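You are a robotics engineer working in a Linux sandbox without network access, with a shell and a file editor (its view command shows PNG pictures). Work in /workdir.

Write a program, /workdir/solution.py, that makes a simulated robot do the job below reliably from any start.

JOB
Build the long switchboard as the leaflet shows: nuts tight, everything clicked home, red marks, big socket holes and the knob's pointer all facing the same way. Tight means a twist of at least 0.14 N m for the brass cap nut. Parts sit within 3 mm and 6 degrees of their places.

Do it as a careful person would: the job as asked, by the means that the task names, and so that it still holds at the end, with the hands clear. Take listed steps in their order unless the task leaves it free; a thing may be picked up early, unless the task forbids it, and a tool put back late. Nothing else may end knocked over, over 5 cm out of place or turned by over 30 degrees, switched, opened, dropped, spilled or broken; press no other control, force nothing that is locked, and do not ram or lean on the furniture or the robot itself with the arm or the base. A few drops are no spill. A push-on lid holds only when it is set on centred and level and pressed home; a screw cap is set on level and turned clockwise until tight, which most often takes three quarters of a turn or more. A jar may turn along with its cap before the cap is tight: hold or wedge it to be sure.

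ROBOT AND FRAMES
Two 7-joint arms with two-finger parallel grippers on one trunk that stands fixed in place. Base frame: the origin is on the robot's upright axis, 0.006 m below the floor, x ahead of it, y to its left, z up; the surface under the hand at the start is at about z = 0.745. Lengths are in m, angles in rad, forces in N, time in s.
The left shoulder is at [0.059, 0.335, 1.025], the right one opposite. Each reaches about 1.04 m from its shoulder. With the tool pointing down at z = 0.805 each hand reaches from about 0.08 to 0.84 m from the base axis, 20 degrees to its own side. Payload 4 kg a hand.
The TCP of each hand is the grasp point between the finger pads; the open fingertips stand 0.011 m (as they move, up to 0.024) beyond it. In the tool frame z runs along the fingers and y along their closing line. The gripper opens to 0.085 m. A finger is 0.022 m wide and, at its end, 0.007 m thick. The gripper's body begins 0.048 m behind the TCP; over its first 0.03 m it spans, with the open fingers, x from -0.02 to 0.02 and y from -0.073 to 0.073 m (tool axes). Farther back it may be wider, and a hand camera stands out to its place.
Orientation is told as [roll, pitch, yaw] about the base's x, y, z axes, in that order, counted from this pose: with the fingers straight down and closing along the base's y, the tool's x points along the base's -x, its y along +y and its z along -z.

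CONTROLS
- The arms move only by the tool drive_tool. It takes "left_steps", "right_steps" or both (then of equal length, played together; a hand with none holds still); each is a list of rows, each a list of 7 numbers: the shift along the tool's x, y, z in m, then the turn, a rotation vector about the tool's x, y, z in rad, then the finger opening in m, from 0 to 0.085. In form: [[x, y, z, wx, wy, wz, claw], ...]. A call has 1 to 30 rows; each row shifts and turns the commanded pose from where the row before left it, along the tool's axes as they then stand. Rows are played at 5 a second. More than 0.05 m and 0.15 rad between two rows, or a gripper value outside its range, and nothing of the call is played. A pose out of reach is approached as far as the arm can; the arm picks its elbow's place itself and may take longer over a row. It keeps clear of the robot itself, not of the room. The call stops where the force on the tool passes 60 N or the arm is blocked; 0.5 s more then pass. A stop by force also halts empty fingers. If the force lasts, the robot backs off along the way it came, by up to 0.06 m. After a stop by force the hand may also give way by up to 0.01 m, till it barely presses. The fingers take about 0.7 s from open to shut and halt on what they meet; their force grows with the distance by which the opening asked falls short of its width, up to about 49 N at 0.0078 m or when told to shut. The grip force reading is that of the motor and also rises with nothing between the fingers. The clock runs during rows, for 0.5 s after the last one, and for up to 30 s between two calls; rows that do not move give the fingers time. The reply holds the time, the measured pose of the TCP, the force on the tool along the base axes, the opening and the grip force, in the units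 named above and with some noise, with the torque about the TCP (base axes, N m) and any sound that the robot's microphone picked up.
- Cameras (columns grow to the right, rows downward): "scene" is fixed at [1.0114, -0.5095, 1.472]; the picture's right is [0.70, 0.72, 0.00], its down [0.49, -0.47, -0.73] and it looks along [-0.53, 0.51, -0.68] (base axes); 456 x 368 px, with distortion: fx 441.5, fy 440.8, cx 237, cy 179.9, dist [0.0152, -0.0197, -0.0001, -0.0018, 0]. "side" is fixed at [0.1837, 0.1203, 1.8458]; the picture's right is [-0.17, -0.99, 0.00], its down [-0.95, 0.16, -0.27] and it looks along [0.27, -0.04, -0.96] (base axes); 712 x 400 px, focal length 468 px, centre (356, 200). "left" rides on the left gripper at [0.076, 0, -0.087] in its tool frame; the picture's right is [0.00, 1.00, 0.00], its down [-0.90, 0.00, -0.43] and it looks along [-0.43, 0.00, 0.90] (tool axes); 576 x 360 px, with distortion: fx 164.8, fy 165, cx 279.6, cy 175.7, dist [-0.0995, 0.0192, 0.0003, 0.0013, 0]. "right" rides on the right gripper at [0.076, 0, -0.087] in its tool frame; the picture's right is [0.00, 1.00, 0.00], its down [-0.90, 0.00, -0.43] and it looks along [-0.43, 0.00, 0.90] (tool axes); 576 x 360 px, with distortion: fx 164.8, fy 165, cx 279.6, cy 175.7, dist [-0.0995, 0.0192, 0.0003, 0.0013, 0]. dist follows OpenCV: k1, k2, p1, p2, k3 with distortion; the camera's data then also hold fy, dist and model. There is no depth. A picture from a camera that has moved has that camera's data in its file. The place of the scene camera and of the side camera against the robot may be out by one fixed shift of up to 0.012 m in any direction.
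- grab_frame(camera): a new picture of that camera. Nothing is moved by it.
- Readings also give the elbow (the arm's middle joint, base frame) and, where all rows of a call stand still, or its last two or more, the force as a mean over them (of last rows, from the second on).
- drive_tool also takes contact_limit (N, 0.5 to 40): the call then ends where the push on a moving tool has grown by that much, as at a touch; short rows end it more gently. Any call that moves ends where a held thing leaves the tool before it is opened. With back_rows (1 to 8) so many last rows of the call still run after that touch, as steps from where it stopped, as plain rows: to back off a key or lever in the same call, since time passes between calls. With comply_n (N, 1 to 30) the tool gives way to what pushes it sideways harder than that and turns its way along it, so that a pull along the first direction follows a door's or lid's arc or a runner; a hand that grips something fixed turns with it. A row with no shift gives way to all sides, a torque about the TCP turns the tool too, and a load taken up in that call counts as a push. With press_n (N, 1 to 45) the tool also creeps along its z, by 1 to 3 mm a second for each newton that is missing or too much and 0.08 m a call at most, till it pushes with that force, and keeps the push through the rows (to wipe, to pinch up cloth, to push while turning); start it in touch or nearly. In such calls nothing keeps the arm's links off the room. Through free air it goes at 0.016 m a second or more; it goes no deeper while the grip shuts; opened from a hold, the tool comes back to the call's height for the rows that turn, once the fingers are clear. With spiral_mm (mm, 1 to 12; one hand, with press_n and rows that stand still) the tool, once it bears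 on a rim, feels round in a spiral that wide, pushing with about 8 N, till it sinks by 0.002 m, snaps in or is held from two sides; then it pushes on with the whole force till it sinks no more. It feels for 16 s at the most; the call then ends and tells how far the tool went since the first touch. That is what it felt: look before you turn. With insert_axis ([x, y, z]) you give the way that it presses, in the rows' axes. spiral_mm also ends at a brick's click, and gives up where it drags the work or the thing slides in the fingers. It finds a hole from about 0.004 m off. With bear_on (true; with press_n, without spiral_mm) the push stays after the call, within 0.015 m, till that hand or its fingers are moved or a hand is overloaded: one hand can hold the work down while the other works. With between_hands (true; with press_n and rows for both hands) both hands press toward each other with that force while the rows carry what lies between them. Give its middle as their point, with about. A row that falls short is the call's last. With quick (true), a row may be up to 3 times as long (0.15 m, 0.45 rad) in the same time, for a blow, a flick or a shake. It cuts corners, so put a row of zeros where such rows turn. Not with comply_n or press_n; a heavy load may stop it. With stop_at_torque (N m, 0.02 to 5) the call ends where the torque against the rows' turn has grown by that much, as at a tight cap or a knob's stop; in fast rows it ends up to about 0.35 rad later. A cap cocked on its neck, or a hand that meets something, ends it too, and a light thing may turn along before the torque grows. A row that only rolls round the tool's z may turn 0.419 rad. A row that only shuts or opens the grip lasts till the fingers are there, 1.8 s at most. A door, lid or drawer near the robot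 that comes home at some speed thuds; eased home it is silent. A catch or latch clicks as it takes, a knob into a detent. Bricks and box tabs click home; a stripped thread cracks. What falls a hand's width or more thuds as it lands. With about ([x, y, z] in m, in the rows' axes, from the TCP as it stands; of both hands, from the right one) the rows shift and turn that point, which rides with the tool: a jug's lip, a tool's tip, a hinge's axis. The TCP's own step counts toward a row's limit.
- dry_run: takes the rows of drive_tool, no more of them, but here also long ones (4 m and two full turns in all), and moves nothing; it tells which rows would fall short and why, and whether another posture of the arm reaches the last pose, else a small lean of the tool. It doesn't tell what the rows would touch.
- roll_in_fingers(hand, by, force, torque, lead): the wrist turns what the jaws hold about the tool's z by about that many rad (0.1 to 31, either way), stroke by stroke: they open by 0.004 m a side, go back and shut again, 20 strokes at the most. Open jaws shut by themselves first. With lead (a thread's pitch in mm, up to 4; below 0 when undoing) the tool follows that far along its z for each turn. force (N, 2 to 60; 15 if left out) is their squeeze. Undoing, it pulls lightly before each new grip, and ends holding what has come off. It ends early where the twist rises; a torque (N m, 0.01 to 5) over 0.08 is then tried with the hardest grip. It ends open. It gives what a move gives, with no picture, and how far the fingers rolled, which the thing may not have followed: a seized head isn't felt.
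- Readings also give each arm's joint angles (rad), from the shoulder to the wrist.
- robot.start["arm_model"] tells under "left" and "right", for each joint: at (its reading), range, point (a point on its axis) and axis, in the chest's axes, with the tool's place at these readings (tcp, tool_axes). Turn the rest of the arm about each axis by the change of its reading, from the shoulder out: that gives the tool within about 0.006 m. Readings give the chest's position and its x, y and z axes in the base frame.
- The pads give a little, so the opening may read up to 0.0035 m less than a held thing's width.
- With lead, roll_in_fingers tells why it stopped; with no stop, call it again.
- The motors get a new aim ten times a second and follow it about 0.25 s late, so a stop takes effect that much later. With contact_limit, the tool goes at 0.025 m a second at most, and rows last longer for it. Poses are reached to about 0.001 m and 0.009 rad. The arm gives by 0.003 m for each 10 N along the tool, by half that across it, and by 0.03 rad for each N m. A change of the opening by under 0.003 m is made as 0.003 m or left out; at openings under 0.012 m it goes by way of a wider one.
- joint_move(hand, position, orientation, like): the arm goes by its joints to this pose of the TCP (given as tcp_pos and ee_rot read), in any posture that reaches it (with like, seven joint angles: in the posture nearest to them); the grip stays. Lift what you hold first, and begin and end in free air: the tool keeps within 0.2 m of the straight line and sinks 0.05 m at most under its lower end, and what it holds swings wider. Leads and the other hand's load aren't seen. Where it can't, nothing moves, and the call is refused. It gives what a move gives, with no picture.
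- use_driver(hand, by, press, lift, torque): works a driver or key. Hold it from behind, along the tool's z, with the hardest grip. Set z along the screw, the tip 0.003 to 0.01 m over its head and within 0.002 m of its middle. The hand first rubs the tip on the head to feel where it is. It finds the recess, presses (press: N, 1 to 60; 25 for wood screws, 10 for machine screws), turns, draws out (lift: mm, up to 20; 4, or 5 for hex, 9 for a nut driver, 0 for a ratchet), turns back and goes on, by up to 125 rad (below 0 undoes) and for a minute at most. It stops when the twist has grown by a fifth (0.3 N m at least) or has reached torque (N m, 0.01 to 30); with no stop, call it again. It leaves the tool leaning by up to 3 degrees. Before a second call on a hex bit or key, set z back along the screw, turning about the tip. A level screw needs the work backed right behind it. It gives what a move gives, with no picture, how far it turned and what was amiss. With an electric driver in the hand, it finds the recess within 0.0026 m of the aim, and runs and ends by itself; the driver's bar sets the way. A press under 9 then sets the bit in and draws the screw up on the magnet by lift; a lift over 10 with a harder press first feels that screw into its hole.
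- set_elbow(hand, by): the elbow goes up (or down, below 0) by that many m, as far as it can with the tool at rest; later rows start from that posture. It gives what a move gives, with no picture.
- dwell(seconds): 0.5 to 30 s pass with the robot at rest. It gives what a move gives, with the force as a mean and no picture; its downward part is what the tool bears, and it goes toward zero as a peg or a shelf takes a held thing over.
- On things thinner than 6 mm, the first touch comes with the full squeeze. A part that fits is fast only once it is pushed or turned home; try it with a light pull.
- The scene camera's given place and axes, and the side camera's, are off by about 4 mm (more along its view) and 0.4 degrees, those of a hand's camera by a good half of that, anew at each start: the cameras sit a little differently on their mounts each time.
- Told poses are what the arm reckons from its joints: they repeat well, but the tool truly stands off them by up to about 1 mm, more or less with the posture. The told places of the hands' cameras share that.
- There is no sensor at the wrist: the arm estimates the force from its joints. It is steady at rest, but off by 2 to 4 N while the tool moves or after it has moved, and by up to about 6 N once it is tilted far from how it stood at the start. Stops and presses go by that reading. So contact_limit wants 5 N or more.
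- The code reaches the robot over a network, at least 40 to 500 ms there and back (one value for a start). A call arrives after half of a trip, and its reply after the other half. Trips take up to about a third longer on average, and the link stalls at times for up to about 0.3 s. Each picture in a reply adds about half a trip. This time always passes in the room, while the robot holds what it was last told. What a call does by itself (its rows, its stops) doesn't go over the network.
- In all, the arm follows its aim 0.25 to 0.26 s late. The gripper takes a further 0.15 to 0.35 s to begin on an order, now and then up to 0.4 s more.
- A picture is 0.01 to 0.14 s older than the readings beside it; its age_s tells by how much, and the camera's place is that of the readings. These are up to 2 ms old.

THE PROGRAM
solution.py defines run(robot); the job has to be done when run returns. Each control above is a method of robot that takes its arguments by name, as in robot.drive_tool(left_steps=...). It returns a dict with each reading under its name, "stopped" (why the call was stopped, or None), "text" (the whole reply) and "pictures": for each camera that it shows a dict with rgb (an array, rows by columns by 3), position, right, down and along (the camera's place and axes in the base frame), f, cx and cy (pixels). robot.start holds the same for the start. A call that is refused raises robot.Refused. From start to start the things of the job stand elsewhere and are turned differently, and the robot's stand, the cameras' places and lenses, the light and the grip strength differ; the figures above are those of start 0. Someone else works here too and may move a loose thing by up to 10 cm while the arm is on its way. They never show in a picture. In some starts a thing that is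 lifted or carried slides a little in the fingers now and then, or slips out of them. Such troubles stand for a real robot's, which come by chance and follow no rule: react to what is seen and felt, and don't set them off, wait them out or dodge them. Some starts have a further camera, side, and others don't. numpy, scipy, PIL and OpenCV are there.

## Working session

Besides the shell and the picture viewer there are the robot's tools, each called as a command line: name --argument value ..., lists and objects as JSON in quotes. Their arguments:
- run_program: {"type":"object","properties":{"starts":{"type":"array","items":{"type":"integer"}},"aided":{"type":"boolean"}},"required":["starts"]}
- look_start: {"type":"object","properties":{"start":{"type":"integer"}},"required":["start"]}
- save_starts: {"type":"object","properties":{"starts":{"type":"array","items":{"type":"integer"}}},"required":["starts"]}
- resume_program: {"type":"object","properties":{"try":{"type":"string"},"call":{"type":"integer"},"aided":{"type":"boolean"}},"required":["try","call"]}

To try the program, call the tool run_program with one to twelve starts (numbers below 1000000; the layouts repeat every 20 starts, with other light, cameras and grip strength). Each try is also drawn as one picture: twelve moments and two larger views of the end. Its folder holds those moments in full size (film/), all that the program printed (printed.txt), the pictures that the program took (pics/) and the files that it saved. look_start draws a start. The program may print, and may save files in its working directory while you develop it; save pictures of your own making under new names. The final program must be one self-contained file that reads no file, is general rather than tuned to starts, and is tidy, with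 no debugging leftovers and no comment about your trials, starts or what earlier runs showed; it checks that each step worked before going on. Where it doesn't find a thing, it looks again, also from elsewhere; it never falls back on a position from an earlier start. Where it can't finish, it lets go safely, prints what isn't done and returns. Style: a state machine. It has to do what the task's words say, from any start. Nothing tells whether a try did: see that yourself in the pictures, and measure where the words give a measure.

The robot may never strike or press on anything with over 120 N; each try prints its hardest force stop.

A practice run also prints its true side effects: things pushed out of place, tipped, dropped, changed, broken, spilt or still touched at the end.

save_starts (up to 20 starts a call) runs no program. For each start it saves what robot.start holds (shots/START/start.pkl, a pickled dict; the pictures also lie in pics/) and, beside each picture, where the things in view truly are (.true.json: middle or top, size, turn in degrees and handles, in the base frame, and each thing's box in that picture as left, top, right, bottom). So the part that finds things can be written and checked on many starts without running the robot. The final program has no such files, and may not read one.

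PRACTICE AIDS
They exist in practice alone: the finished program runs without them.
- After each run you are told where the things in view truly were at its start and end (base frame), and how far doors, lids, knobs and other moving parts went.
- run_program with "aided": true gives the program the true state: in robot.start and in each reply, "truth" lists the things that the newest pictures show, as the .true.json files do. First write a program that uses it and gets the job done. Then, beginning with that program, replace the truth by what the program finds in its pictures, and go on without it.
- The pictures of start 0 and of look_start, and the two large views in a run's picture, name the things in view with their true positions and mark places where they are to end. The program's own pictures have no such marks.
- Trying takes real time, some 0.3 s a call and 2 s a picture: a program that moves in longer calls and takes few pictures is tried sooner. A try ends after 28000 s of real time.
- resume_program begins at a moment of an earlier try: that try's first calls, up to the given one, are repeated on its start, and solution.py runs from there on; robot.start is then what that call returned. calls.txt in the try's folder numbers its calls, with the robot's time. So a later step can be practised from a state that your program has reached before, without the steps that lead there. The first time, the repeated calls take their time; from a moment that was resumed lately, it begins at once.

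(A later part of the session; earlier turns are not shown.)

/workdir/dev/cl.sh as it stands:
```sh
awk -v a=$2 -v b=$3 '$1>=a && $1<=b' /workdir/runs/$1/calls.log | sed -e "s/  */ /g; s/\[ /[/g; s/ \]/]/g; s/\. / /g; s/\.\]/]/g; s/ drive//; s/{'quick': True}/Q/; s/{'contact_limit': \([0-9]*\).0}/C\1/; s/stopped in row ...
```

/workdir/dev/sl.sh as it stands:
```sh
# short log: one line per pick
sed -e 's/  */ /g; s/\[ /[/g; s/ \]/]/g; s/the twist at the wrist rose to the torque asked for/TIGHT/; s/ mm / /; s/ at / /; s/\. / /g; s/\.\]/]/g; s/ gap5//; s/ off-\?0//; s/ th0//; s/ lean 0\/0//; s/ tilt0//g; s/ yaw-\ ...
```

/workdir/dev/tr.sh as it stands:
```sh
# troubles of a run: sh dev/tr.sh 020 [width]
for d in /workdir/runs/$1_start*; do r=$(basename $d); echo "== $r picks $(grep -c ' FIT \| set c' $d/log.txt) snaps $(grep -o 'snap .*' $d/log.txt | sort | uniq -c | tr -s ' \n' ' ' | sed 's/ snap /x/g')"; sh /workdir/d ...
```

run_program --starts '[20,26,31,32,34,35,36,37,38,5,30,39]' --aided true

```text
start 20: the program ran to its end; ended at 1375 s after 868 calls; force stops 0; side effects: none; picture: runs/023_start20/film.png
truly, at the start (base frame, m): long cover plate middle [0.468, 0.011, 0.772], turned -85.0 degrees; brass cap nut middle [0.427, -0.356, 0.764], turned -80.0 degrees; brass cap nut middle [0.498, -0.259, 0.764], turned -59.0 degrees; clip-in socket middle [0.596, -0.209, 0.769], turned -85.0 degrees; clip-in socket middle [0.684, -0.248, 0.756], turned -88.0 degrees; clip-in switch middle [0.643, 0.301, 0.757], turned 118.0 degrees; clip-in switch middle [0.634, 0.397, 0.757], turned -106.0 degrees; clip-in switch middle [0.553, 0.297, 0.771], turned -85.0 degrees; clip-in switch middle [0.558, 0.244, 0.771], turned -85.0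 degrees; clip-in switch middle [0.38, 0.179, 0.769], turned -159.0 degrees; fuse holder middle [0.42, 0.473, 0.756], turned 136.0 degrees; pilot lamp module middle [0.486, 0.415, 0.769], turned 87.0 degrees; fan speed module middle [0.487, -0.427, 0.768], turned -84.0 degrees; fuse carrier middle [0.367, 0.062, 0.756], turned -160.0 degrees; fan speed knob middle [0.385, -0.267, 0.753], turned 111.0 degrees; long varnished back box middle [0.577, 0.02, 0.786], turned -85.0 degrees
truly, at the end (base frame, m): long cover plate middle [0.578, 0.02, 0.804], turned -85.0 degrees; brass cap nut middle [0.591, -0.141, 0.812], turned -134.0 degrees; brass cap nut middle [0.499, -0.259, 0.764], turned -59.0 degrees; clip-in socket middle [0.576, 0.054, 0.8], turned -85.0 degrees; clip-in socket middle [0.583, -0.036, 0.8], turned -85.0 degrees; clip-in switch middle [0.586, -0.069, 0.801], turned -85.0 degrees; clip-in switch middle [0.573, 0.087, 0.801], turned -85.0 degrees; clip-in switch middle [0.58, -0.002, 0.801], turned -86.0 degrees; clip-in switch middle [0.578, 0.02, 0.801], turned -86.0 degrees; clip-in switch middle [0.571, 0.11, 0.801], turned -85.0 degrees; fuse holder middle [0.567, 0.154, 0.8], turned 95.0 degrees; pilot lamp module middle [0.569, 0.132, 0.801], turned -85.0 degrees; fan speed module middle [0.589, -0.103, 0.806], turned -85.0 degrees; fuse carrier middle [0.567, 0.154, 0.81], turned -85.0 degrees; fan speed knob middle [0.589, -0.103, 0.819], turned -84.0 degrees; yellow link plug middle [0.559, 0.517, 0.75], turned 104.0 degrees
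switch at -68 mm, INSERT: it did not enter its seat
holder at -135 mm, LOCATE: a pose was out of reach
Not done: nut at -163 mm.

start 26: the program ran to its end; ended at 1789 s after 783 calls; force stops 0; side effects: none; picture: runs/023_start26/film.png
truly, at the start (base frame, m): long cover plate middle [0.48, 0.078, 0.771], turned -95.0 degrees; brass cap nut middle [0.445, -0.177, 0.763], turned -77.0 degrees; brass cap nut middle [0.486, -0.216, 0.763], turned 172.0 degrees; clip-in socket middle [0.661, -0.08, 0.755], turned -15.0 degrees; clip-in socket middle [0.467, -0.343, 0.762], turned 176.0 degrees; clip-in switch middle [0.611, 0.422, 0.769], turned -169.0 degrees; clip-in switch middle [0.716, 0.408, 0.757], turned 3.0 degrees; clip-in switch middle [0.682, 0.247, 0.757], turned -21.0 degrees; clip-in switch middle [0.687, 0.345, 0.762], turned -78.0 degrees; clip-in switch middle [0.43, 0.313, 0.768], turned 85.0 degrees; fuse holder middle [0.538, 0.526, 0.755], turned -116.0 degrees; pilot lamp module middle [0.452, 0.386, 0.768], turned -4.0 degrees; fan speed module middle [0.645, -0.248, 0.761], turned 12.0 degrees; fuse carrier middle [0.579, -0.39, 0.752], turned 172.0 degrees; fan speed knob middle [0.365, -0.297, 0.759], turned -86.0 degrees; long varnished back box middle [0.586, 0.069, 0.785], turned -95.0 degrees
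truly, at the end (base frame, m): long cover plate middle [0.588, 0.069, 0.802], turned -95.0 degrees; brass cap nut middle [0.6, 0.227, 0.81], turned 28.0 degrees; brass cap nut middle [0.575, -0.088, 0.81], turned -104.0 degrees; clip-in socket middle [0.591, 0.102, 0.798], turned -95.0 degrees; clip-in socket middle [0.584, 0.015, 0.798], turned -95.0 degrees; clip-in switch middle [0.586, 0.048, 0.799], turned -95.0 degrees; clip-in switch middle [0.595, 0.157, 0.799], turned -95.0 degrees; clip-in switch middle [0.588, 0.069, 0.799], turned -95.0 degrees; clip-in switch middle [0.581, -0.018, 0.799], turned -94.0 degrees; clip-in switch middle [0.593, 0.135, 0.799], turned -95.0 degrees; fuse holder middle [0.599, 0.2, 0.798], turned 85.0 degrees; pilot lamp module middle [0.597, 0.178, 0.799], turned -95.0 degrees; fan speed module middle [0.579, -0.051, 0.804], turned -95.0 degrees; fuse carrier middle [0.599, 0.2, 0.808], turned -95.0 degrees; fan speed knob middle [0.579, -0.051, 0.817], turned -94.0 degrees; yellow link plug middle [0.622, -0.459, 0.75], turned 36.0 degrees
The switchboard is built.

start 31: the program ran to its end; ended at 1748 s after 821 calls; force stops 0; side effects: none; picture: runs/023_start31/film.png
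truly, at the start (base frame, m): long cover plate middle [0.579, 0.08, 0.767], turned -86.0 degrees; brass cap nut middle [0.764, -0.179, 0.759], turned 160.0 degrees; brass cap nut middle [0.657, -0.217, 0.759], turned -179.0 degrees; clip-in socket middle [0.701, -0.139, 0.765], turned -86.0 degrees; clip-in socket middle [0.545, -0.305, 0.763], turned 29.0 degrees; clip-in switch middle [0.662, 0.466, 0.766], turned -86.0 degrees; clip-in switch middle [0.669, 0.313, 0.766], turned -25.0 degrees; clip-in switch middle [0.666, 0.392, 0.766], turned 98.0 degrees; clip-in switch middle [0.751, 0.451, 0.75], turned 30.0 degrees; clip-in switch middle [0.496, 0.228, 0.764], turned 24.0 degrees; fuse holder middle [0.46, 0.433, 0.751], turned 53.0 degrees; pilot lamp module middle [0.538, 0.526, 0.753], turned 2.0 degrees; fan speed module middle [0.626, -0.301, 0.769], turned 39.0 degrees; fuse carrier middle [0.513, -0.049, 0.759], turned 134.0 degrees; fan speed knob middle [0.615, -0.186, 0.76], turned -175.0 degrees; switchboard kit board middle [0.627, 0.083, 0.755], turned -86.0 degrees
truly, at the end (base frame, m): long cover plate middle [0.687, 0.087, 0.798], turned -86.0 degrees; brass cap nut middle [0.677, 0.247, 0.806], turned 15.0 degrees; brass cap nut middle [0.697, -0.072, 0.806], turned 56.0 degrees; clip-in socket middle [0.691, 0.032, 0.794], turned -87.0 degrees; clip-in socket middle [0.685, 0.12, 0.794], turned -86.0 degrees; clip-in switch middle [0.683, 0.154, 0.796], turned -86.0 degrees; clip-in switch middle [0.689, 0.065, 0.796], turned -87.0 degrees; clip-in switch middle [0.687, 0.087, 0.796], turned -87.0 degrees; clip-in switch middle [0.693, -0.001, 0.796], turned -87.0 degrees; clip-in switch middle [0.682, 0.176, 0.796], turned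 -86.0 degrees; fuse holder middle [0.679, 0.22, 0.794], turned -86.0 degrees; pilot lamp module middle [0.68, 0.198, 0.796], turned -87.0 degrees; fan speed module middle [0.695, -0.034, 0.801], turned -86.0 degrees; fuse carrier middle [0.679, 0.22, 0.805], turned -87.0 degrees; fan speed knob middle [0.695, -0.034, 0.813], turned -85.0 degrees; yellow link plug middle [0.721, 0.658, 0.746], turned 127.0 degrees
nut at +163 mm, PICK: the fingers closed to 0 mm instead of 18 mm
The switchboard is built.

start 32: the program ran to its end; ended at 1705 s after 902 calls; force stops 0; side effects: none; picture: runs/023_start32/film.png
truly, at the start (base frame, m): long cover plate middle [0.448, 0.068, 0.775], turned -91.0 degrees; brass cap nut middle [0.345, -0.298, 0.757], turned -81.0 degrees; brass cap nut middle [0.344, -0.175, 0.755], turned -70.0 degrees; clip-in socket middle [0.55, -0.159, 0.772], turned -91.0 degrees; clip-in socket middle [0.393, -0.235, 0.77], turned -95.0 degrees; clip-in switch middle [0.57, 0.439, 0.772], turned 12.0 degrees; clip-in switch middle [0.646, 0.426, 0.76], turned -74.0 degrees; clip-in switch middle [0.561, 0.338, 0.774], turned -91.0 degrees; clip-in switch middle [0.65, 0.345, 0.76], turned -21.0 degrees; clip-in switch middle [0.351, 0.305, 0.758], turned 66.0 degrees; fuse holder middle [0.557, 0.515, 0.759], turned 80.0 degrees; pilot lamp module middle [0.422, 0.383, 0.772], turned -10.0 degrees; fan speed module middle [0.63, -0.29, 0.77], turned 1.0 degrees; fuse carrier middle [0.543, -0.375, 0.755], turned -40.0 degrees; fan speed knob middle [0.437, -0.312, 0.768], turned 152.0 degrees; long varnished back box middle [0.555, 0.066, 0.789], turned -91.0 degrees
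truly, at the end (base frame, m): long cover plate middle [0.555, 0.065, 0.806], turned -91.0 degrees; brass cap nut middle [0.559, 0.224, 0.814], turned 45.0 degrees; brass cap nut middle [0.551, -0.093, 0.814], turned 83.0 degrees; clip-in socket middle [0.554, 0.01, 0.802], turned -91.0 degrees; clip-in socket middle [0.555, 0.098, 0.802], turned -91.0 degrees; clip-in switch middle [0.554, 0.043, 0.803], turned -91.0 degrees; clip-in switch middle [0.557, 0.153, 0.803], turned -91.0 degrees; clip-in switch middle [0.555, 0.065, 0.803], turned -91.0 degrees; clip-in switch middle [0.556, 0.131, 0.803], turned -91.0 degrees; clip-in switch middle [0.553, -0.023, 0.803], turned -92.0 degrees; fuse holder middle [0.557, 0.197, 0.802], turned -91.0 degrees; pilot lamp module middle [0.557, 0.175, 0.803], turned -91.0 degrees; fan speed module middle [0.552, -0.055, 0.808], turned -91.0 degrees; fuse carrier middle [0.557, 0.197, 0.812], turned -91.0 degrees; fan speed knob middle [0.552, -0.055, 0.82], turned -92.0 degrees; yellow link plug middle [0.554, -0.467, 0.754], turned 67.0 degrees
nut at +163 mm, PICK: the fingers closed to 0 mm instead of 18 mm
The switchboard is built.

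start 34: the program ran to its end; ended at 2218 s after 1030 calls; force stops 0; side effects: none; picture: runs/023_start34/film.png
truly, at the start (base frame, m): long cover plate middle [0.357, 0.071, 0.763], turned -86.0 degrees; brass cap nut middle [0.291, -0.229, 0.744], turned -134.0 degrees; brass cap nut middle [0.428, -0.288, 0.755], turned -109.0 degrees; clip-in socket middle [0.478, -0.144, 0.76], turned -86.0 degrees; clip-in socket middle [0.341, -0.338, 0.758], turned 161.0 degrees; clip-in switch middle [0.555, 0.37, 0.748], turned 2.0 degrees; clip-in switch middle [0.471, 0.454, 0.76], turned 7.0 degrees; clip-in switch middle [0.527, 0.479, 0.748], turned 125.0 degrees; clip-in switch middle [0.533, 0.165, 0.748], turned 167.0 degrees; clip-in switch middle [0.23, 0.283, 0.746], turned -166.0 degrees; fuse holder middle [0.292, 0.505, 0.747], turned -142.0 degrees; pilot lamp module middle [0.391, 0.543, 0.748], turned -10.0 degrees; fan speed module middle [0.548, -0.342, 0.757], turned 10.0 degrees; fuse carrier middle [0.28, -0.119, 0.749], turned -120.0 degrees; fan speed knob middle [0.482, -0.231, 0.756], turned -131.0 degrees; long varnished back box middle [0.463, 0.078, 0.777], turned -86.0 degrees
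truly, at the end (base frame, m): long cover plate middle [0.463, 0.077, 0.793], turned -86.0 degrees; brass cap nut middle [0.452, 0.234, 0.801], turned 138.0 degrees; brass cap nut middle [0.474, -0.08, 0.801], turned -142.0 degrees; clip-in socket middle [0.467, 0.022, 0.79], turned -86.0 degrees; clip-in socket middle [0.461, 0.109, 0.79], turned -86.0 degrees; clip-in switch middle [0.469, -0.01, 0.791], turned -86.0 degrees; clip-in switch middle [0.457, 0.164, 0.791], turned -86.0 degrees; clip-in switch middle [0.458, 0.142, 0.791], turned -86.0 degrees; clip-in switch middle [0.463, 0.077, 0.791], turned -86.0 degrees; clip-in switch middle [0.464, 0.055, 0.791], turned -86.0 degrees; fuse holder middle [0.454, 0.207, 0.79], turned -86.0 degrees; pilot lamp module middle [0.455, 0.185, 0.791], turned -86.0 degrees; fan speed module middle [0.471, -0.043, 0.796], turned -86.0 degrees; fuse carrier middle [0.454, 0.207, 0.8], turned -86.0 degrees; fan speed knob middle [0.471, -0.043, 0.808], turned -86.0 degrees; yellow link plug middle [0.457, 0.619, 0.742], turned 97.0 degrees
switch at +90 mm, LOCATE: a pose was out of reach
The switchboard is built.

start 35: the program ran to its end; ended at 1926 s after 861 calls; force stops 0; side effects: none; picture: runs/023_start35/film.png
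truly, at the start (base frame, m): long cover plate middle [0.483, -0.044, 0.763], turned -93.0 degrees; brass cap nut middle [0.364, -0.347, 0.743], turned 1.0 degrees; brass cap nut middle [0.577, -0.353, 0.755], turned -73.0 degrees; clip-in socket middle [0.584, -0.283, 0.76], turned -93.0 degrees; clip-in socket middle [0.374, -0.409, 0.752], turned 90.0 degrees; clip-in switch middle [0.707, 0.279, 0.745], turned -20.0 degrees; clip-in switch middle [0.61, 0.289, 0.762], turned 87.0 degrees; clip-in switch middle [0.683, 0.208, 0.748], turned 175.0 degrees; clip-in switch middle [0.608, 0.229, 0.762], turned 66.0 degrees; clip-in switch middle [0.503, 0.24, 0.762], turned 149.0 degrees; fuse holder middle [0.437, 0.32, 0.758], turned -125.0 degrees; pilot lamp module middle [0.435, 0.236, 0.76], turned 23.0 degrees; fan speed module middle [0.641, -0.448, 0.765], turned 9.0 degrees; fuse carrier middle [0.554, -0.497, 0.743], turned 54.0 degrees; fan speed knob middle [0.663, -0.351, 0.744], turned 95.0 degrees; switchboard kit board middle [0.533, -0.047, 0.751], turned -93.0 degrees
truly, at the end (base frame, m): long cover plate middle [0.596, -0.05, 0.795], turned -93.0 degrees; brass cap nut middle [0.603, 0.115, 0.804], turned 110.0 degrees; brass cap nut middle [0.588, -0.215, 0.804], turned 81.0 degrees; clip-in socket middle [0.597, -0.016, 0.791], turned -93.0 degrees; clip-in socket middle [0.593, -0.107, 0.791], turned -92.0 degrees; clip-in switch middle [0.592, -0.142, 0.793], turned -93.0 degrees; clip-in switch middle [0.6, 0.042, 0.793], turned -92.0 degrees; clip-in switch middle [0.599, 0.019, 0.793], turned -93.0 degrees; clip-in switch middle [0.595, -0.073, 0.793], turned -93.0 degrees; clip-in switch middle [0.596, -0.05, 0.793], turned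 -93.0 degrees; fuse holder middle [0.602, 0.087, 0.791], turned 87.0 degrees; pilot lamp module middle [0.601, 0.064, 0.793], turned -93.0 degrees; fan speed module middle [0.59, -0.176, 0.798], turned -92.0 degrees; fuse carrier middle [0.602, 0.087, 0.802], turned 87.0 degrees; fan speed knob middle [0.59, -0.176, 0.811], turned -92.0 degrees; yellow link plug middle [0.589, -0.578, 0.741], turned 103.0 degrees
nut at -163 mm, SET_DOWN: it slipped out of the fingers
The switchboard is built.

start 36: the program ran to its end; ended at 1869 s after 1118 calls; force stops 0; side effects: none; picture: runs/023_start36/film.png
truly, at the start (base frame, m): long cover plate middle [0.394, -0.015, 0.772], turned -92.0 degrees; brass cap nut middle [0.317, -0.402, 0.764], turned 45.0 degrees; brass cap nut middle [0.454, -0.433, 0.753], turned 174.0 degrees; clip-in socket middle [0.492, -0.238, 0.769], turned -92.0 degrees; clip-in socket middle [0.42, -0.362, 0.768], turned -154.0 degrees; clip-in switch middle [0.599, 0.317, 0.758], turned -178.0 degrees; clip-in switch middle [0.509, 0.3, 0.771], turned 88.0 degrees; clip-in switch middle [0.507, 0.249, 0.771], turned -92.0 degrees; clip-in switch middle [0.548, 0.214, 0.77], turned -88.0 degrees; clip-in switch middle [0.37, 0.222, 0.77], turned -31.0 degrees; fuse holder middle [0.39, 0.447, 0.756], turned -36.0 degrees; pilot lamp module middle [0.465, 0.452, 0.758], turned -82.0 degrees; fan speed module middle [0.583, -0.281, 0.762], turned -66.0 degrees; fuse carrier middle [0.33, -0.225, 0.764], turned 115.0 degrees; fan speed knob middle [0.546, -0.405, 0.765], turned 33.0 degrees; yellow link plug middle [0.585, 0.459, 0.751], turned 152.0 degrees
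truly, at the end (base frame, m): long cover plate middle [0.443, -0.01, 0.809], turned -107.0 degrees; brass cap nut middle [0.489, 0.138, 0.824], turned -68.0 degrees; brass cap nut middle [0.396, -0.159, 0.811], turned 56.0 degrees; clip-in socket middle [0.453, 0.021, 0.807], turned -108.0 degrees; clip-in socket middle [0.427, -0.061, 0.803], turned -107.0 degrees; clip-in switch middle [0.469, 0.072, 0.811], turned -107.0 degrees; clip-in switch middle [0.443, -0.01, 0.807], turned -107.0 degrees; clip-in switch middle [0.462, 0.052, 0.81], turned -108.0 degrees; clip-in switch middle [0.437, -0.03, 0.806], turned -107.0 degrees; clip-in switch middle [0.417, -0.092, 0.803], turned -108.0 degrees; fuse holder middle [0.482, 0.114, 0.812], turned -108.0 degrees; pilot lamp module middle [0.475, 0.093, 0.812], turned 73.0 degrees; fan speed module middle [0.584, -0.279, 0.762], turned -68.0 degrees; fuse carrier middle [0.224, -0.199, 0.764], turned 106.0 degrees; fan speed knob middle [0.5, -0.408, 0.758], turned 78.0 degrees; yellow link plug middle [0.506, 0.529, 0.751], turned 135.0 degrees
socket at -34 mm, ALIGN: it slipped out of the fingers
lamp at -112 mm, FASTEN: it is not in its seat
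lamp at -112 mm, ALIGN: a pose was out of reach
lamp at -112 mm, SET_DOWN: it slipped out of the fingers
lamp at -112 mm, PICK: the fingers closed to 63 mm instead of 52 mm
fan at +124 mm, ALIGN: the plate is not where it was
fan at +124 mm, ALIGN: the plate is not where it was
fan at +124 mm, ALIGN: the plate is not where it was
fan at +124 mm, ALIGN: the plate is not where it was
fan at +124 mm, ALIGN: the plate is not where it was
fan at +124 mm, ALIGN: the plate is not where it was
fan at +124 mm, ALIGN: the plate is not where it was
fan at +124 mm, ALIGN: the plate is not where it was
carrier at -135 mm, LOCATE: a pose was out of reach
Not done: lamp at -112 mm, fan at +124 mm, knob at +124 mm, carrier at -135 mm.

start 37: the program ran to its end; ended at 1600 s after 792 calls; force stops 0; side effects: none; picture: runs/023_start37/film.png
truly, at the start (base frame, m): long cover plate middle [0.468, -0.098, 0.77], turned -94.0 degrees; brass cap nut middle [0.473, -0.519, 0.75], turned 110.0 degrees; brass cap nut middle [0.394, -0.409, 0.762], turned 53.0 degrees; clip-in socket middle [0.559, -0.328, 0.767], turned -94.0 degrees; clip-in socket middle [0.446, -0.335, 0.765], turned -29.0 degrees; clip-in switch middle [0.59, 0.131, 0.768], turned 52.0 degrees; clip-in switch middle [0.679, 0.261, 0.755], turned 120.0 degrees; clip-in switch middle [0.673, 0.186, 0.755], turned 41.0 degrees; clip-in switch middle [0.652, -0.102, 0.755], turned -149.0 degrees; clip-in switch middle [0.485, 0.328, 0.755], turned 81.0 degrees; fuse holder middle [0.405, 0.34, 0.753], turned -161.0 degrees; pilot lamp module middle [0.599, 0.333, 0.755], turned -63.0 degrees; fan speed module middle [0.55, -0.475, 0.773], turned -94.0 degrees; fuse carrier middle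 [0.586, -0.542, 0.75], turned 58.0 degrees; fan speed knob middle [0.655, -0.35, 0.751], turned -83.0 degrees; long varnished back box middle [0.574, -0.105, 0.784], turned -94.0 degrees
truly, at the end (base frame, m): long cover plate middle [0.575, -0.104, 0.8], turned -94.0 degrees; brass cap nut middle [0.585, 0.053, 0.808], turned 29.0 degrees; brass cap nut middle [0.565, -0.262, 0.808], turned -144.0 degrees; clip-in socket middle [0.577, -0.072, 0.797], turned -94.0 degrees; clip-in socket middle [0.571, -0.159, 0.797], turned -94.0 degrees; clip-in switch middle [0.569, -0.191, 0.798], turned -94.0 degrees; clip-in switch middle [0.579, -0.039, 0.798], turned -94.0 degrees; clip-in switch middle [0.575, -0.104, 0.798], turned -94.0 degrees; clip-in switch middle [0.573, -0.126, 0.798], turned -93.0 degrees; clip-in switch middle [0.58, -0.017, 0.798], turned -94.0 degrees; fuse holder middle [0.583, 0.027, 0.797], turned -94.0 degrees; pilot lamp module middle [0.582, 0.005, 0.798], turned -94.0 degrees; fan speed module middle [0.567, -0.224, 0.803], turned -94.0 degrees; fuse carrier middle [0.583, 0.027, 0.807], turned 86.0 degrees; fan speed knob middle [0.567, -0.224, 0.815], turned -94.0 degrees; yellow link plug middle [0.559, -0.594, 0.749], turned 36.0 degrees
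holder at -135 mm, PICK: the fingers met something on their way in
The switchboard is built.

start 38: the program ran to its end; ended at 1378 s after 727 calls; force stops 0; side effects: none; picture: runs/023_start38/film.png
truly, at the start (base frame, m): long cover plate middle [0.371, -0.024, 0.766], turned -89.0 degrees; brass cap nut middle [0.55, -0.272, 0.747], turned -4.0 degrees; brass cap nut middle [0.533, -0.32, 0.758], turned -77.0 degrees; clip-in socket middle [0.478, -0.242, 0.763], turned -89.0 degrees; clip-in socket middle [0.406, -0.419, 0.761], turned -35.0 degrees; clip-in switch middle [0.472, 0.346, 0.764], turned -89.0 degrees; clip-in switch middle [0.569, 0.329, 0.751], turned 73.0 degrees; clip-in switch middle [0.534, 0.256, 0.763], turned 85.0 degrees; clip-in switch middle [0.473, 0.192, 0.764], turned -89.0 degrees; clip-in switch middle [0.327, 0.28, 0.763], turned 86.0 degrees; fuse holder middle [0.464, 0.447, 0.75], turned 180.0 degrees; pilot lamp module middle [0.407, 0.431, 0.751], turned -148.0 degrees; fan speed module middle [0.574, -0.432, 0.756], turned -176.0 degrees; fuse carrier middle [0.304, -0.081, 0.758], turned -177.0 degrees; fan speed knob middle [0.52, -0.359, 0.759], turned 22.0 degrees; switchboard leaflet middle [0.71, -0.098, 0.874], turned -101.0 degrees
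truly, at the end (base frame, m): long cover plate middle [0.477, -0.022, 0.796], turned -90.0 degrees; brass cap nut middle [0.475, 0.133, 0.804], turned -62.0 degrees; brass cap nut middle [0.477, -0.178, 0.804], turned -135.0 degrees; clip-in socket middle [0.476, 0.01, 0.792], turned -90.0 degrees; clip-in socket middle [0.477, -0.076, 0.792], turned -89.0 degrees; clip-in switch middle [0.477, -0.022, 0.793], turned -89.0 degrees; clip-in switch middle [0.476, 0.064, 0.793], turned -90.0 degrees; clip-in switch middle [0.477, -0.044, 0.793], turned -89.0 degrees; clip-in switch middle [0.476, 0.042, 0.793], turned -90.0 degrees; clip-in switch middle [0.477, -0.108, 0.793], turned -89.0 degrees; fuse holder middle [0.475, 0.107, 0.792], turned 90.0 degrees; pilot lamp module middle [0.476, 0.085, 0.793], turned 90.0 degrees; fan speed module middle [0.477, -0.141, 0.798], turned -90.0 degrees; fuse carrier middle [0.475, 0.107, 0.802], turned 90.0 degrees; fan speed knob middle [0.477, -0.141, 0.81], turned -88.0 degrees; yellow link plug middle [0.512, 0.519, 0.745], turned 91.0 degrees
The switchboard is built.

start 5: the program ran to its end; ended at 1734 s after 914 calls; force stops 0; side effects: none; picture: runs/023_start5/film.png
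truly, at the start (base frame, m): long cover plate middle [0.465, 0.073, 0.775], turned -89.0 degrees; brass cap nut middle [0.671, -0.202, 0.755], turned -59.0 degrees; brass cap nut middle [0.574, -0.231, 0.767], turned 4.0 degrees; clip-in socket middle [0.623, -0.143, 0.771], turned -105.0 degrees; clip-in socket middle [0.628, -0.345, 0.759], turned 102.0 degrees; clip-in switch middle [0.563, 0.446, 0.773], turned -89.0 degrees; clip-in switch middle [0.564, 0.395, 0.773], turned 91.0 degrees; clip-in switch middle [0.645, 0.446, 0.76], turned -151.0 degrees; clip-in switch middle [0.619, 0.348, 0.771], turned -119.0 degrees; clip-in switch middle [0.42, 0.379, 0.771], turned -3.0 degrees; fuse holder middle [0.343, 0.222, 0.759], turned 2.0 degrees; pilot lamp module middle [0.452, 0.53, 0.76], turned 11.0 degrees; fan speed module middle [0.452, -0.324, 0.776], turned -27.0 degrees; fuse carrier middle [0.398, -0.149, 0.767], turned -131.0 degrees; fan speed knob middle [0.381, -0.193, 0.761], turned 83.0 degrees; switchboard kit board middle [0.512, 0.074, 0.763], turned -89.0 degrees
truly, at the end (base frame, m): long cover plate middle [0.57, 0.076, 0.805], turned -89.0 degrees; brass cap nut middle [0.573, -0.08, 0.813], turned -5.0 degrees; brass cap nut middle [0.568, 0.232, 0.813], turned 113.0 degrees; clip-in socket middle [0.571, 0.022, 0.801], turned -89.0 degrees; clip-in socket middle [0.57, 0.109, 0.801], turned -89.0 degrees; clip-in switch middle [0.57, 0.076, 0.802], turned -89.0 degrees; clip-in switch middle [0.571, 0.055, 0.802], turned -89.0 degrees; clip-in switch middle [0.569, 0.141, 0.802], turned -89.0 degrees; clip-in switch middle [0.572, -0.01, 0.802], turned -88.0 degrees; clip-in switch middle [0.569, 0.163, 0.802], turned -89.0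 degrees; fuse holder middle [0.568, 0.206, 0.801], turned -89.0 degrees; pilot lamp module middle [0.568, 0.184, 0.802], turned -89.0 degrees; fan speed module middle [0.572, -0.043, 0.807], turned -89.0 degrees; fuse carrier middle [0.568, 0.206, 0.811], turned 91.0 degrees; fan speed knob middle [0.572, -0.043, 0.819], turned -90.0 degrees; yellow link plug middle [0.555, 0.583, 0.754], turned 118.0 degrees
nut at +163 mm, PICK: the fingers closed to 0 mm instead of 18 mm
knob at +124 mm, SET_DOWN: stopped in row 2 (right hand): the arm was blocked (upper arm on something outside); the commanded pose is now the measured one
The switchboard is built.

start 30: the program ran to its end; ended at 1930 s after 952 calls; force stops 0; side effects: none; picture: runs/023_start30/film.png
truly, at the start (base frame, m): long cover plate middle [0.609, 0.005, 0.761], turned -84.0 degrees; brass cap nut middle [0.614, -0.32, 0.753], turned -50.0 degrees; brass cap nut middle [0.543, -0.364, 0.741], turned -165.0 degrees; clip-in socket middle [0.739, -0.21, 0.758], turned -84.0 degrees; clip-in socket middle [0.841, -0.346, 0.745], turned 35.0 degrees; clip-in switch middle [0.772, 0.363, 0.754], turned 95.0 degrees; clip-in switch middle [0.683, 0.364, 0.759], turned 99.0 degrees; clip-in switch middle [0.775, 0.225, 0.746], turned -158.0 degrees; clip-in switch middle [0.692, 0.271, 0.759], turned -105.0 degrees; clip-in switch middle [0.581, 0.327, 0.759], turned -41.0 degrees; fuse holder middle [0.671, 0.472, 0.745], turned -11.0 degrees; pilot lamp module middle [0.754, 0.445, 0.746], turned 76.0 degrees; fan speed module middle [0.753, -0.36, 0.764], turned -84.0 degrees; fuse carrier middle [0.515, -0.009, 0.741], turned 158.0 degrees; fan speed knob middle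 [0.653, -0.399, 0.754], turned 71.0 degrees; switchboard kit board middle [0.657, 0.009, 0.749], turned -84.0 degrees
truly, at the end (base frame, m): long cover plate middle [0.717, 0.015, 0.792], turned -85.0 degrees; brass cap nut middle [0.732, -0.145, 0.8], turned -100.0 degrees; brass cap nut middle [0.702, 0.174, 0.8], turned 41.0 degrees; clip-in socket middle [0.714, 0.048, 0.788], turned -85.0 degrees; clip-in socket middle [0.722, -0.04, 0.788], turned -85.0 degrees; clip-in switch middle [0.725, -0.073, 0.789], turned -85.0 degrees; clip-in switch middle [0.709, 0.104, 0.789], turned -85.0 degrees; clip-in switch middle [0.711, 0.081, 0.789], turned -85.0 degrees; clip-in switch middle [0.717, 0.015, 0.789], turned -85.0 degrees; clip-in switch middle [0.719, -0.007, 0.789], turned -85.0 degrees; fuse holder middle [0.705, 0.148, 0.788], turned -85.0 degrees; pilot lamp module middle [0.707, 0.126, 0.789], turned -85.0 degrees; fan speed module middle [0.728, -0.106, 0.794], turned -85.0 degrees; fuse carrier middle [0.705, 0.148, 0.798], turned 95.0 degrees; fan speed knob middle [0.728, -0.106, 0.807], turned -85.0 degrees; yellow link plug middle [0.673, 0.569, 0.739], turned 137.0 degrees
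The switchboard is built.

start 39: the program ran to its end; ended at 1665 s after 891 calls; force stops 0; side effects: none; picture: runs/023_start39/film.png
truly, at the start (base frame, m): long cover plate middle [0.481, -0.033, 0.769], turned -86.0 degrees; brass cap nut middle [0.406, -0.29, 0.749], turned 14.0 degrees; brass cap nut middle [0.493, -0.408, 0.761], turned 98.0 degrees; clip-in socket middle [0.607, -0.253, 0.766], turned -86.0 degrees; clip-in socket middle [0.612, -0.328, 0.766], turned 94.0 degrees; clip-in switch middle [0.563, 0.278, 0.763], turned -174.0 degrees; clip-in switch middle [0.663, 0.311, 0.754], turned 36.0 degrees; clip-in switch middle [0.661, 0.177, 0.751], turned 4.0 degrees; clip-in switch middle [0.573, 0.199, 0.768], turned -86.0 degrees; clip-in switch middle [0.639, 0.438, 0.754], turned -121.0 degrees; fuse holder middle [0.374, 0.172, 0.759], turned 74.0 degrees; pilot lamp module middle [0.472, 0.423, 0.752], turned 94.0 degrees; fan speed module middle [0.695, -0.283, 0.765], turned -134.0 degrees; fuse carrier middle [0.416, -0.086, 0.761], turned -75.0 degrees; fan speed knob middle [0.495, -0.321, 0.762], turned -12.0 degrees; switchboard kit board middle [0.53, -0.029, 0.757], turned -86.0 degrees
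truly, at the end (base frame, m): long cover plate middle [0.591, -0.024, 0.8], turned -86.0 degrees; brass cap nut middle [0.603, -0.185, 0.809], turned 43.0 degrees; brass cap nut middle [0.579, 0.137, 0.809], turned 153.0 degrees; clip-in socket middle [0.588, 0.01, 0.797], turned -86.0 degrees; clip-in socket middle [0.595, -0.08, 0.797], turned -86.0 degrees; clip-in switch middle [0.593, -0.046, 0.798], turned -86.0 degrees; clip-in switch middle [0.584, 0.066, 0.798], turned -86.0 degrees; clip-in switch middle [0.591, -0.024, 0.798], turned -86.0 degrees; clip-in switch middle [0.586, 0.043, 0.798], turned -86.0 degrees; clip-in switch middle [0.598, -0.113, 0.798], turned -86.0 degrees; fuse holder middle [0.581, 0.11, 0.797], turned 94.0 degrees; pilot lamp module middle [0.583, 0.088, 0.798], turned 94.0 degrees; fan speed module middle [0.6, -0.146, 0.803], turned -86.0 degrees; fuse carrier middle [0.581, 0.11, 0.807], turned 94.0 degrees; fan speed knob middle [0.6, -0.146, 0.816], turned -87.0 degrees; yellow link plug middle [0.543, 0.506, 0.747], turned 119.0 degrees
socket at -34 mm, INSERT: it slipped out of the fingers
The switchboard is built.
```

```bash
cd /workdir; sh dev/tr.sh 023 210 | grep -v 'not where it was' | cut -c1-210
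```

```text
== 023_start20 picks 18 snaps  9x25 2x35 1x45 
@43 91s SURVEY k0.991 missing 1 cpu 19 MB 204 
@154 409s SURVEY k0.991 missing 1 cpu 24 MB 235 
@184 445s SURVEY k0.991 missing 1 cpu 26 MB 235 
@219 475s SURVEY k0.991 missing 1 cpu 27 MB 235 
@251 501s SURVEY k0.991 missing 1 cpu 28 MB 235 
@388 664s switch -68 [-227 1 -28] t11 sc1288 l FIT c2 w55 d4 lean 11/0 <[0.6 -2 -0.6] yaw-1>|in 14.7 s14.7 15.0 s14.4 16.1 s10.4 10.2|!! INSERT @412 it did not enter its seat
@538 918s switch +90 [-277 91 -43] sc1517 l FIT c6 w55 d2 <[0.8 -0.9 -1.8]>|in 1.4|!! LOCATE @579 a pose was out of reach
@579 968s holder -135 !! not found
== 023_start26 picks 19 snaps  9x25 3x35 
== 023_start30 picks 25 snaps  8x25 4x35 
== 023_start31 picks 21 snaps  8x25 4x35 
@101 200s nut +163 [307 -50 -37] sc433 r FIT c2 w18 d4 <[0.1 0.1 0.5] yaw178>|!! PICK @114 closed to 0 instead of 18 mm
@124 237s nut +163 !! not found
== 023_start32 picks 22 snaps  12x25 
@102 168s nut +163 [251 -211 -49] sc254 r FIT c1 w18 d4 <IS clip-in socket[-48.3 60.3 -13.9] yaw-98>|!! PICK @113 closed to 0 instead of 18 mm
@124 199s nut +163 !! not found
== 023_start34 picks 21 snaps  10x25 2x35 
@392 1063s switch +22 !! not found
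@433 1135s switch +22 !! not found
@478 1205s switch +22 !! not found
@520 1264s switch +22 !! not found
@657 1519s switch +90 [-296 116 -48] t180 sc1411 l set c37 w32 off6 d-0 th142 lean 37/43 -> [-5 -122] t100 <[-0.4 0.2 0.8] yaw180 tilt180>|!! LOCATE @689 a pose was out of reach
@689 1572s switch +90 !! not found
@773 1754s holder -135 [-543 -126 -42] sc1555 l FIT c0 w53 d4 <[-0.7 -0.3 -0.6]>|dry left hand would fall short: row 9, 10 (row 9: joint 6, 7 its end (1 is at the shoulder); short by 0.005 m and 0.0 rad; anothe
== 023_start35 picks 22 snaps  10x25 2x35 
@185 532s nut -163 [359 -98 -35] t90 sc342 r set c24 w19 d2 th60 lean 31/38 -> [-2 -123] t22 <[-0 0.2 0.4] yaw-0 tilt90>|!! SET_DOWN @205 it slipped out of the fingers
== 023_start36 picks 26 snaps  8x25 1xNone 
@206 624s socket -34 [363 -71 -32] sc2719 r FIT c2 w52 d4 <[-0.5 -0.8 -1.2]>|!! ALIGN @227 it slipped out of the fingers
@603 1186s lamp -112 [-492 -53 -42] sc1399 l FIT c1 w52 d4 <[-1 0.7 -1.2]>|in 18.1 s7.2None|!! FASTEN @635 it is not in its seat
@644 1238s lamp -112 !! not found
@687 1288s lamp -112 [-114 1 14] sc675 l FIT c2 w52 d4 <[-0.4 -0.5 -0.7] yaw-180 tilt2>|!! ALIGN @710 a pose was out of reach|!! SET_DOWN @716 it slipped out of the fingers
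@721 1323s lamp -112 !! not found
@732 1334s lamp -112 [-134 -26 15] t135 sc627 l set c28 w52 d4 th128 lean 12/19 -> [-0 -130] t108 <IS fuse holder[-3.5 -0.9 5.7] yaw-11 tilt3>|!! PICK @741 closed to 63 instead of 52 mm
@998 1674s carrier -135 !! not found
@1009 1683s carrier -135 !! not found
@1018 1717s SURVEY k0.954 missing 1 cpu 129 MB 238 ['lamp -112 mm', 'fan at +124 mm', 'knob at +124 mm']
@1048 1773s SURVEY k0.954 missing 1 cpu 163 MB 238 ['lamp -112 mm', 'fan at +124 mm', 'knob at +124 mm']
@1080 1830s SURVEY k0.954 missing 1 cpu 197 MB 238 ['lamp -112 mm', 'fan at +124 mm', 'knob at +124 mm']
@1113 1868s FINISH k0.954 missing 1 cpu 197 MB 238 ['lamp -112 mm', 'fan at +124 mm', 'knob at +124 mm', 'carrier at -135 mm']|
== 023_start37 picks 20 snaps  6x25 6x35 
@494 1161s holder -135 [-3 -125 -33] t143 sc845 r set c39 w31 off6 d4 th128 lean 16/18 -> [355 -98] t109 <[-0.5 0.9 4.9] yaw-179 tilt79>|!! PICK @508 met something on their way in
@749 1546s carrier -135 [299 -95 -32] sc687 r FIT c2 w30 d4 <[0.2 0.4 -0.2] yaw180>|dry right hand would fall short: row 7, 8, 9 (row 7: joint 7 its end (1 is at the shoulder); short by 0.008 m and 0.035 rad; a
== 023_start38 picks 18 snaps  10x25 2x35 
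== 023_start39 picks 23 snaps  11x25 1x35 
@208 652s socket -34 [231 -1 -30] sc2698 r FIT c5 w55 d4 <[-0.6 -0.2 -0.1]>|!! INSERT @230 it slipped out of the fingers
@706 1386s lamp -112 [-60 -95 -29] sc1333 l FIT c2 w55 d4 <[-0.5 0.4 -1] yaw-180>|dry left hand would fall short: row 7, 8 (row 7: joint 6, 7 its end (1 is at the shoulder); short by 0.102 m and 0.0 rad; anothe
== 023_start5 picks 24 snaps  10x25 2x35 
@102 175s nut +163 [292 99 -49] sc470 r FIT c1 w18 d4 <[-0.4 0.6 1.3] yaw-130>|!! PICK @115 closed to 0 instead of 18 mm
@126 204s nut +163 !! not found
@739 1478s knob +124 [277 -203 -43] t90 sc683 r set c22 w25 gap3 d4 th75 lean 17/45 -> [357 -123] t30 <[0.2 -0.2 0.8] yaw2 tilt86>|!! SET_DOWN @761 blocked
```

```bash
cd /workdir && sh dev/cl.sh 023_start5 757 767 's/x//'; echo; sh dev/cl.sh 023_start36 626 640; grep -A8 '@603' runs/023_start36/log.txt | cut -c1-120; sh dev/cl.sh 023_start36 704 716; for d in runs/023_start*; do echo -n "$(grep -o 'room [-0-9.]*' $d/calls.log | sort -k2 -n | head -1) "; done
```

```text
757 1485.9 r 2 Q [369.6 -186 805.8] [8.4 14.8 177.5] w 0.0296 F [-1.9, 0.6, -3.8] q [0.834, 0.483, 0.194, 2.316, 0.66, 0.312, -1.356] room 0.44 
758 1488.4 r 9 C6 [376.3 -190.2 779.9] [8.9 15 177.6] w 0.0296 F [-1.3, -1.4, -2.9] q [0.881, 0.576, 0.283, 2.325, 0.709, 0.206, -1.403] room 0.48 
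759 1489.4 r 2 [376.3 -190.2 781.1] [8.9 15 177.5] w 0.0296 F [-1.1, -1.8, -2.2] q [0.88, 0.572, 0.281, 2.325, 0.707, 0.209, -1.401] room 0.47 
760 1491.1 r 3 [376.4 -190.2 781.1] [8.9 15.1 177.6] w 0.0245 F [-0.4, -1.3, -3.1] q [0.88, 0.572, 0.281, 2.325, 0.707, 0.209, -1.401] room 0.47 
761 1492.5 r 4 C10 [376.3 -189.4 796.3] [8.8 15.1 177.5] w 0.0245 F [-2.9, -0.4, -3.4] q [0.846, 0.522, 0.23, 2.313, 0.679, 0.276, -1.367] room 0.46 
762 1493.6 r 2 [376.4 -189.7 807.8] [8.8 15.1 177.5] w 0.0245 F [0.2, 0.2, -2.0] q [0.82, 0.483, 0.197, 2.304, 0.654, 0.323, -1.333] room 0.44 
763 1496.8 r 13 [417.9 -242.2 808.1] [-24.9 -9.7 111.7] w 0.0245 F [1.0, -0.3, -2.7] q [-0.319, 0.539, -0.391, 2.461, 0.567, -0.206, -1.794] room 0.23 
764 1498.7 r 6 [434.9 -262.9 808] [-20.3 -29.5 89.4] w 0.0245 F [-0.3, -3.3, -4.1] q [-0.82, 0.763, -0.754, 2.398, 0.602, -0.134, -1.997] room 0.09 
765 1501.3 set_e r 0 {'by': 0.3} [434.6 -262.6 807.8] [-20.4 -29.4 89.5] w 0.0245 F [1.2, -0.8, -2.4] q [-0.436, 0.614, -0.211, 2.412, 1.319, -0.461, -2.745] room 0.19 
766 1502.8 r 4 [444.3 -275.8 807.1] [-10.7 -40 72.4] w 0.0245 F [0.9, -0.7, -3.4] q [-0.583, 0.696, -0.239, 2.361, 1.484, -0.553, -3.049] room 0.15 
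767 1505.0 r 3 [444.8 -265 804.9] [-6.4 -41.7 66.8] w 0.0245 F [0.0, -2.9, -2.3] q [-0.89, 0.852, -0.705, 2.349, 1.318, -0.222, -2.93] room 0.05 the arm was blocked (upper arm on something outside); the commanded pose is now the measured one

626 1204.8 l 5 [399.9 95.8 860.7] [-0.1 0.1 88.1] w 0.0524 F [1.7, 1.2, -0.4] room 0.52 
627 1205.8 l 2 [399.8 96.1 859.5] [-0.1 0.1 88] w 0.0524 F [2.2, 0.5, -0.4] room 0.52 
629 1207.2 l 4 [504.7 93.7 859] [0 0.1 88.5] w 0.0524 F [2.7, -0.8, -0.1] room 0.52 
630 1208.1 l 2 [504.2 92.9 840.4] [0 0.1 88.5] w 0.0524 F [3.0, 0.7, 0.8] room 0.52 
631 1209.5 l 7 C6 [504.2 92.9 836.6] [0 0.1 88.5] w 0.0524 F [2.7, 1.4, 0.9] room 0.52 TOUCH
632 1214.3 l 5 {'press_n': 9, 'spiral_mm': 3} [501.5 91.1 825.7] [-1.6 -0.2 88.5] w 0.0524 F [3.2, -1.1, 3.2] room 0.53 sank
633 1215.9 l 3 [498.7 91.3 823.5] [-1.1 -0.3 88.4] w 0.0616 F [-0.3, -2.4, -0.6] room 0.53 
634 1216.8 l 2 [500.8 91.8 850.5] [-1.6 -0.2 88.5] w 0.0619 F [3.2, -1.4, -0.7] room 0.52 
635 1217.8 l 2 [498.8 90.1 849] [-1.2 0 88.5] w 0.0625 F [2.5, 0.4, -0.6] room 0.52 
636 1219.5 l 3 [498.8 90.1 849] [-1.2 0 88.5] w 0.036 F [2.5, 0.4, -0.5] room 0.52 
637 1220.5 l 2 [504.8 92.9 843.6] [-0.1 0 88.5] w 0.036 F [-0.2, 0.5, 4.0] room 0.52 
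638 1221.4 l 2 [504.9 92.8 843.5] [-0.1 0 88.5] w 0.0364 F [-0.7, 1.4, 5.6] room 0.52 
639 1222.3 l 2 [505.1 93 843.3] [0.1 0.3 88.1] w 0.0364 F [-0.8, 1.3, 8.9] room 0.52 
640 1223.3 l 2 [504.9 92.6 843.2] [-0.3 -0.3 88.6] w 0.0364 F [0.6, 0.1, 10.7] room 0.52 
@603 1186s lamp at -112 mm [-492.  -53.  -42.] t0 sc1399 l FIT c1 w52 gap5 off0 d4 th0 lean 0/0 <[-1.   0.7 -1.2] yaw-0 
   hold <[-0.2  1.1 -1.2] yaw-0 tilt0>
   in 18.1 s7.2
   heard snap None
   touch 15.9
  !! FASTEN @635 it is not in its seat
@644 1238s lamp at -112 mm !! not found
@655 1267s SURVEY k0.954 missing 0 cpu 54 MB 235 
@687 1288s lamp at -112 mm [-114.    1.   14.] t0 sc675 l FIT c2 w52 gap5 off0 d4 th0 lean 0/0 <[-0.4 -0.5 -0.7] yaw-180
704 1290.7 l 3 [514 80.7 870.8] [-0.1 0 132.5] w 0.0625 F [3.9, -1.5, -1.2] room 0.54 
705 1292.1 l 4 Q [503.9 90.6 870.7] [0.3 0.1 88] w 0.0625 F [2.6, 0.2, -0.5] room 0.49 
706 1293.0 l 2 Q [503.6 90.3 859] [0.2 0.1 88.1] w 0.0625 F [1.8, -0.9, 1.1] room 0.49 
707 1295.6 l 10 C6 [503.3 90.2 832.9] [-0.5 -0.2 88.2] w 0.0628 F [1.2, 1.8, 6.1] room 0.50 
708 1296.5 l 2 [503.3 90.3 835.2] [-0.2 -0.1 88.1] w 0.0625 F [2.2, 0.2, -1.0] room 0.50 
709 1299.0 l 3 [503.5 90.3 835.9] [-0.2 0 88] w 0.0524 F [1.3, 0.5, 1.8] room 0.50 
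710 1300.3 l 4 C10 [503.9 90.4 850.6] [-0.1 -0.5 88] w 0.0524 F [1.8, -0.6, -6.0] room 0.50 
711 1301.3 l 2 [503.8 91.2 859.3] [-0.1 -0.1 88] w 0.0524 F [3.8, -0.5, -6.9] room 0.49 
712 1302.6 l 4 [401.7 95.6 861.5] [-0.5 1.2 89.8] w 0.0527 F [5.9, -1.3, -2.4] room 0.49 
713 1303.6 l 2 [401.7 96.2 860.1] [-0.5 0.5 89.7] w 0.0527 F [8.8, -3.6, -2.0] room 0.49 
714 1304.5 l 2 [401 96 860.9] [-0.5 -0.2 89.5] w 0.0527 F [11.0, -3.0, -3.4] room 0.50 
715 1305.5 l 2 [397.7 98.7 859.4] [0.5 -0.7 86.6] w 0.0533 F [8.5, -0.6, -2.2] room 0.49 
716 1306.8 l 4 [397.8 98.7 859.3] [0.5 -0.7 86.6] w 0.0533 F [8.6, -0.5, -2.2] room 0.49 
room 0.16 room 0.06 room 0.11 room 0.14 room 0.11 room 0.10 room 0.11 room 0.20 room 0.10 room 0.19 room 0.11 room 0.05 
```

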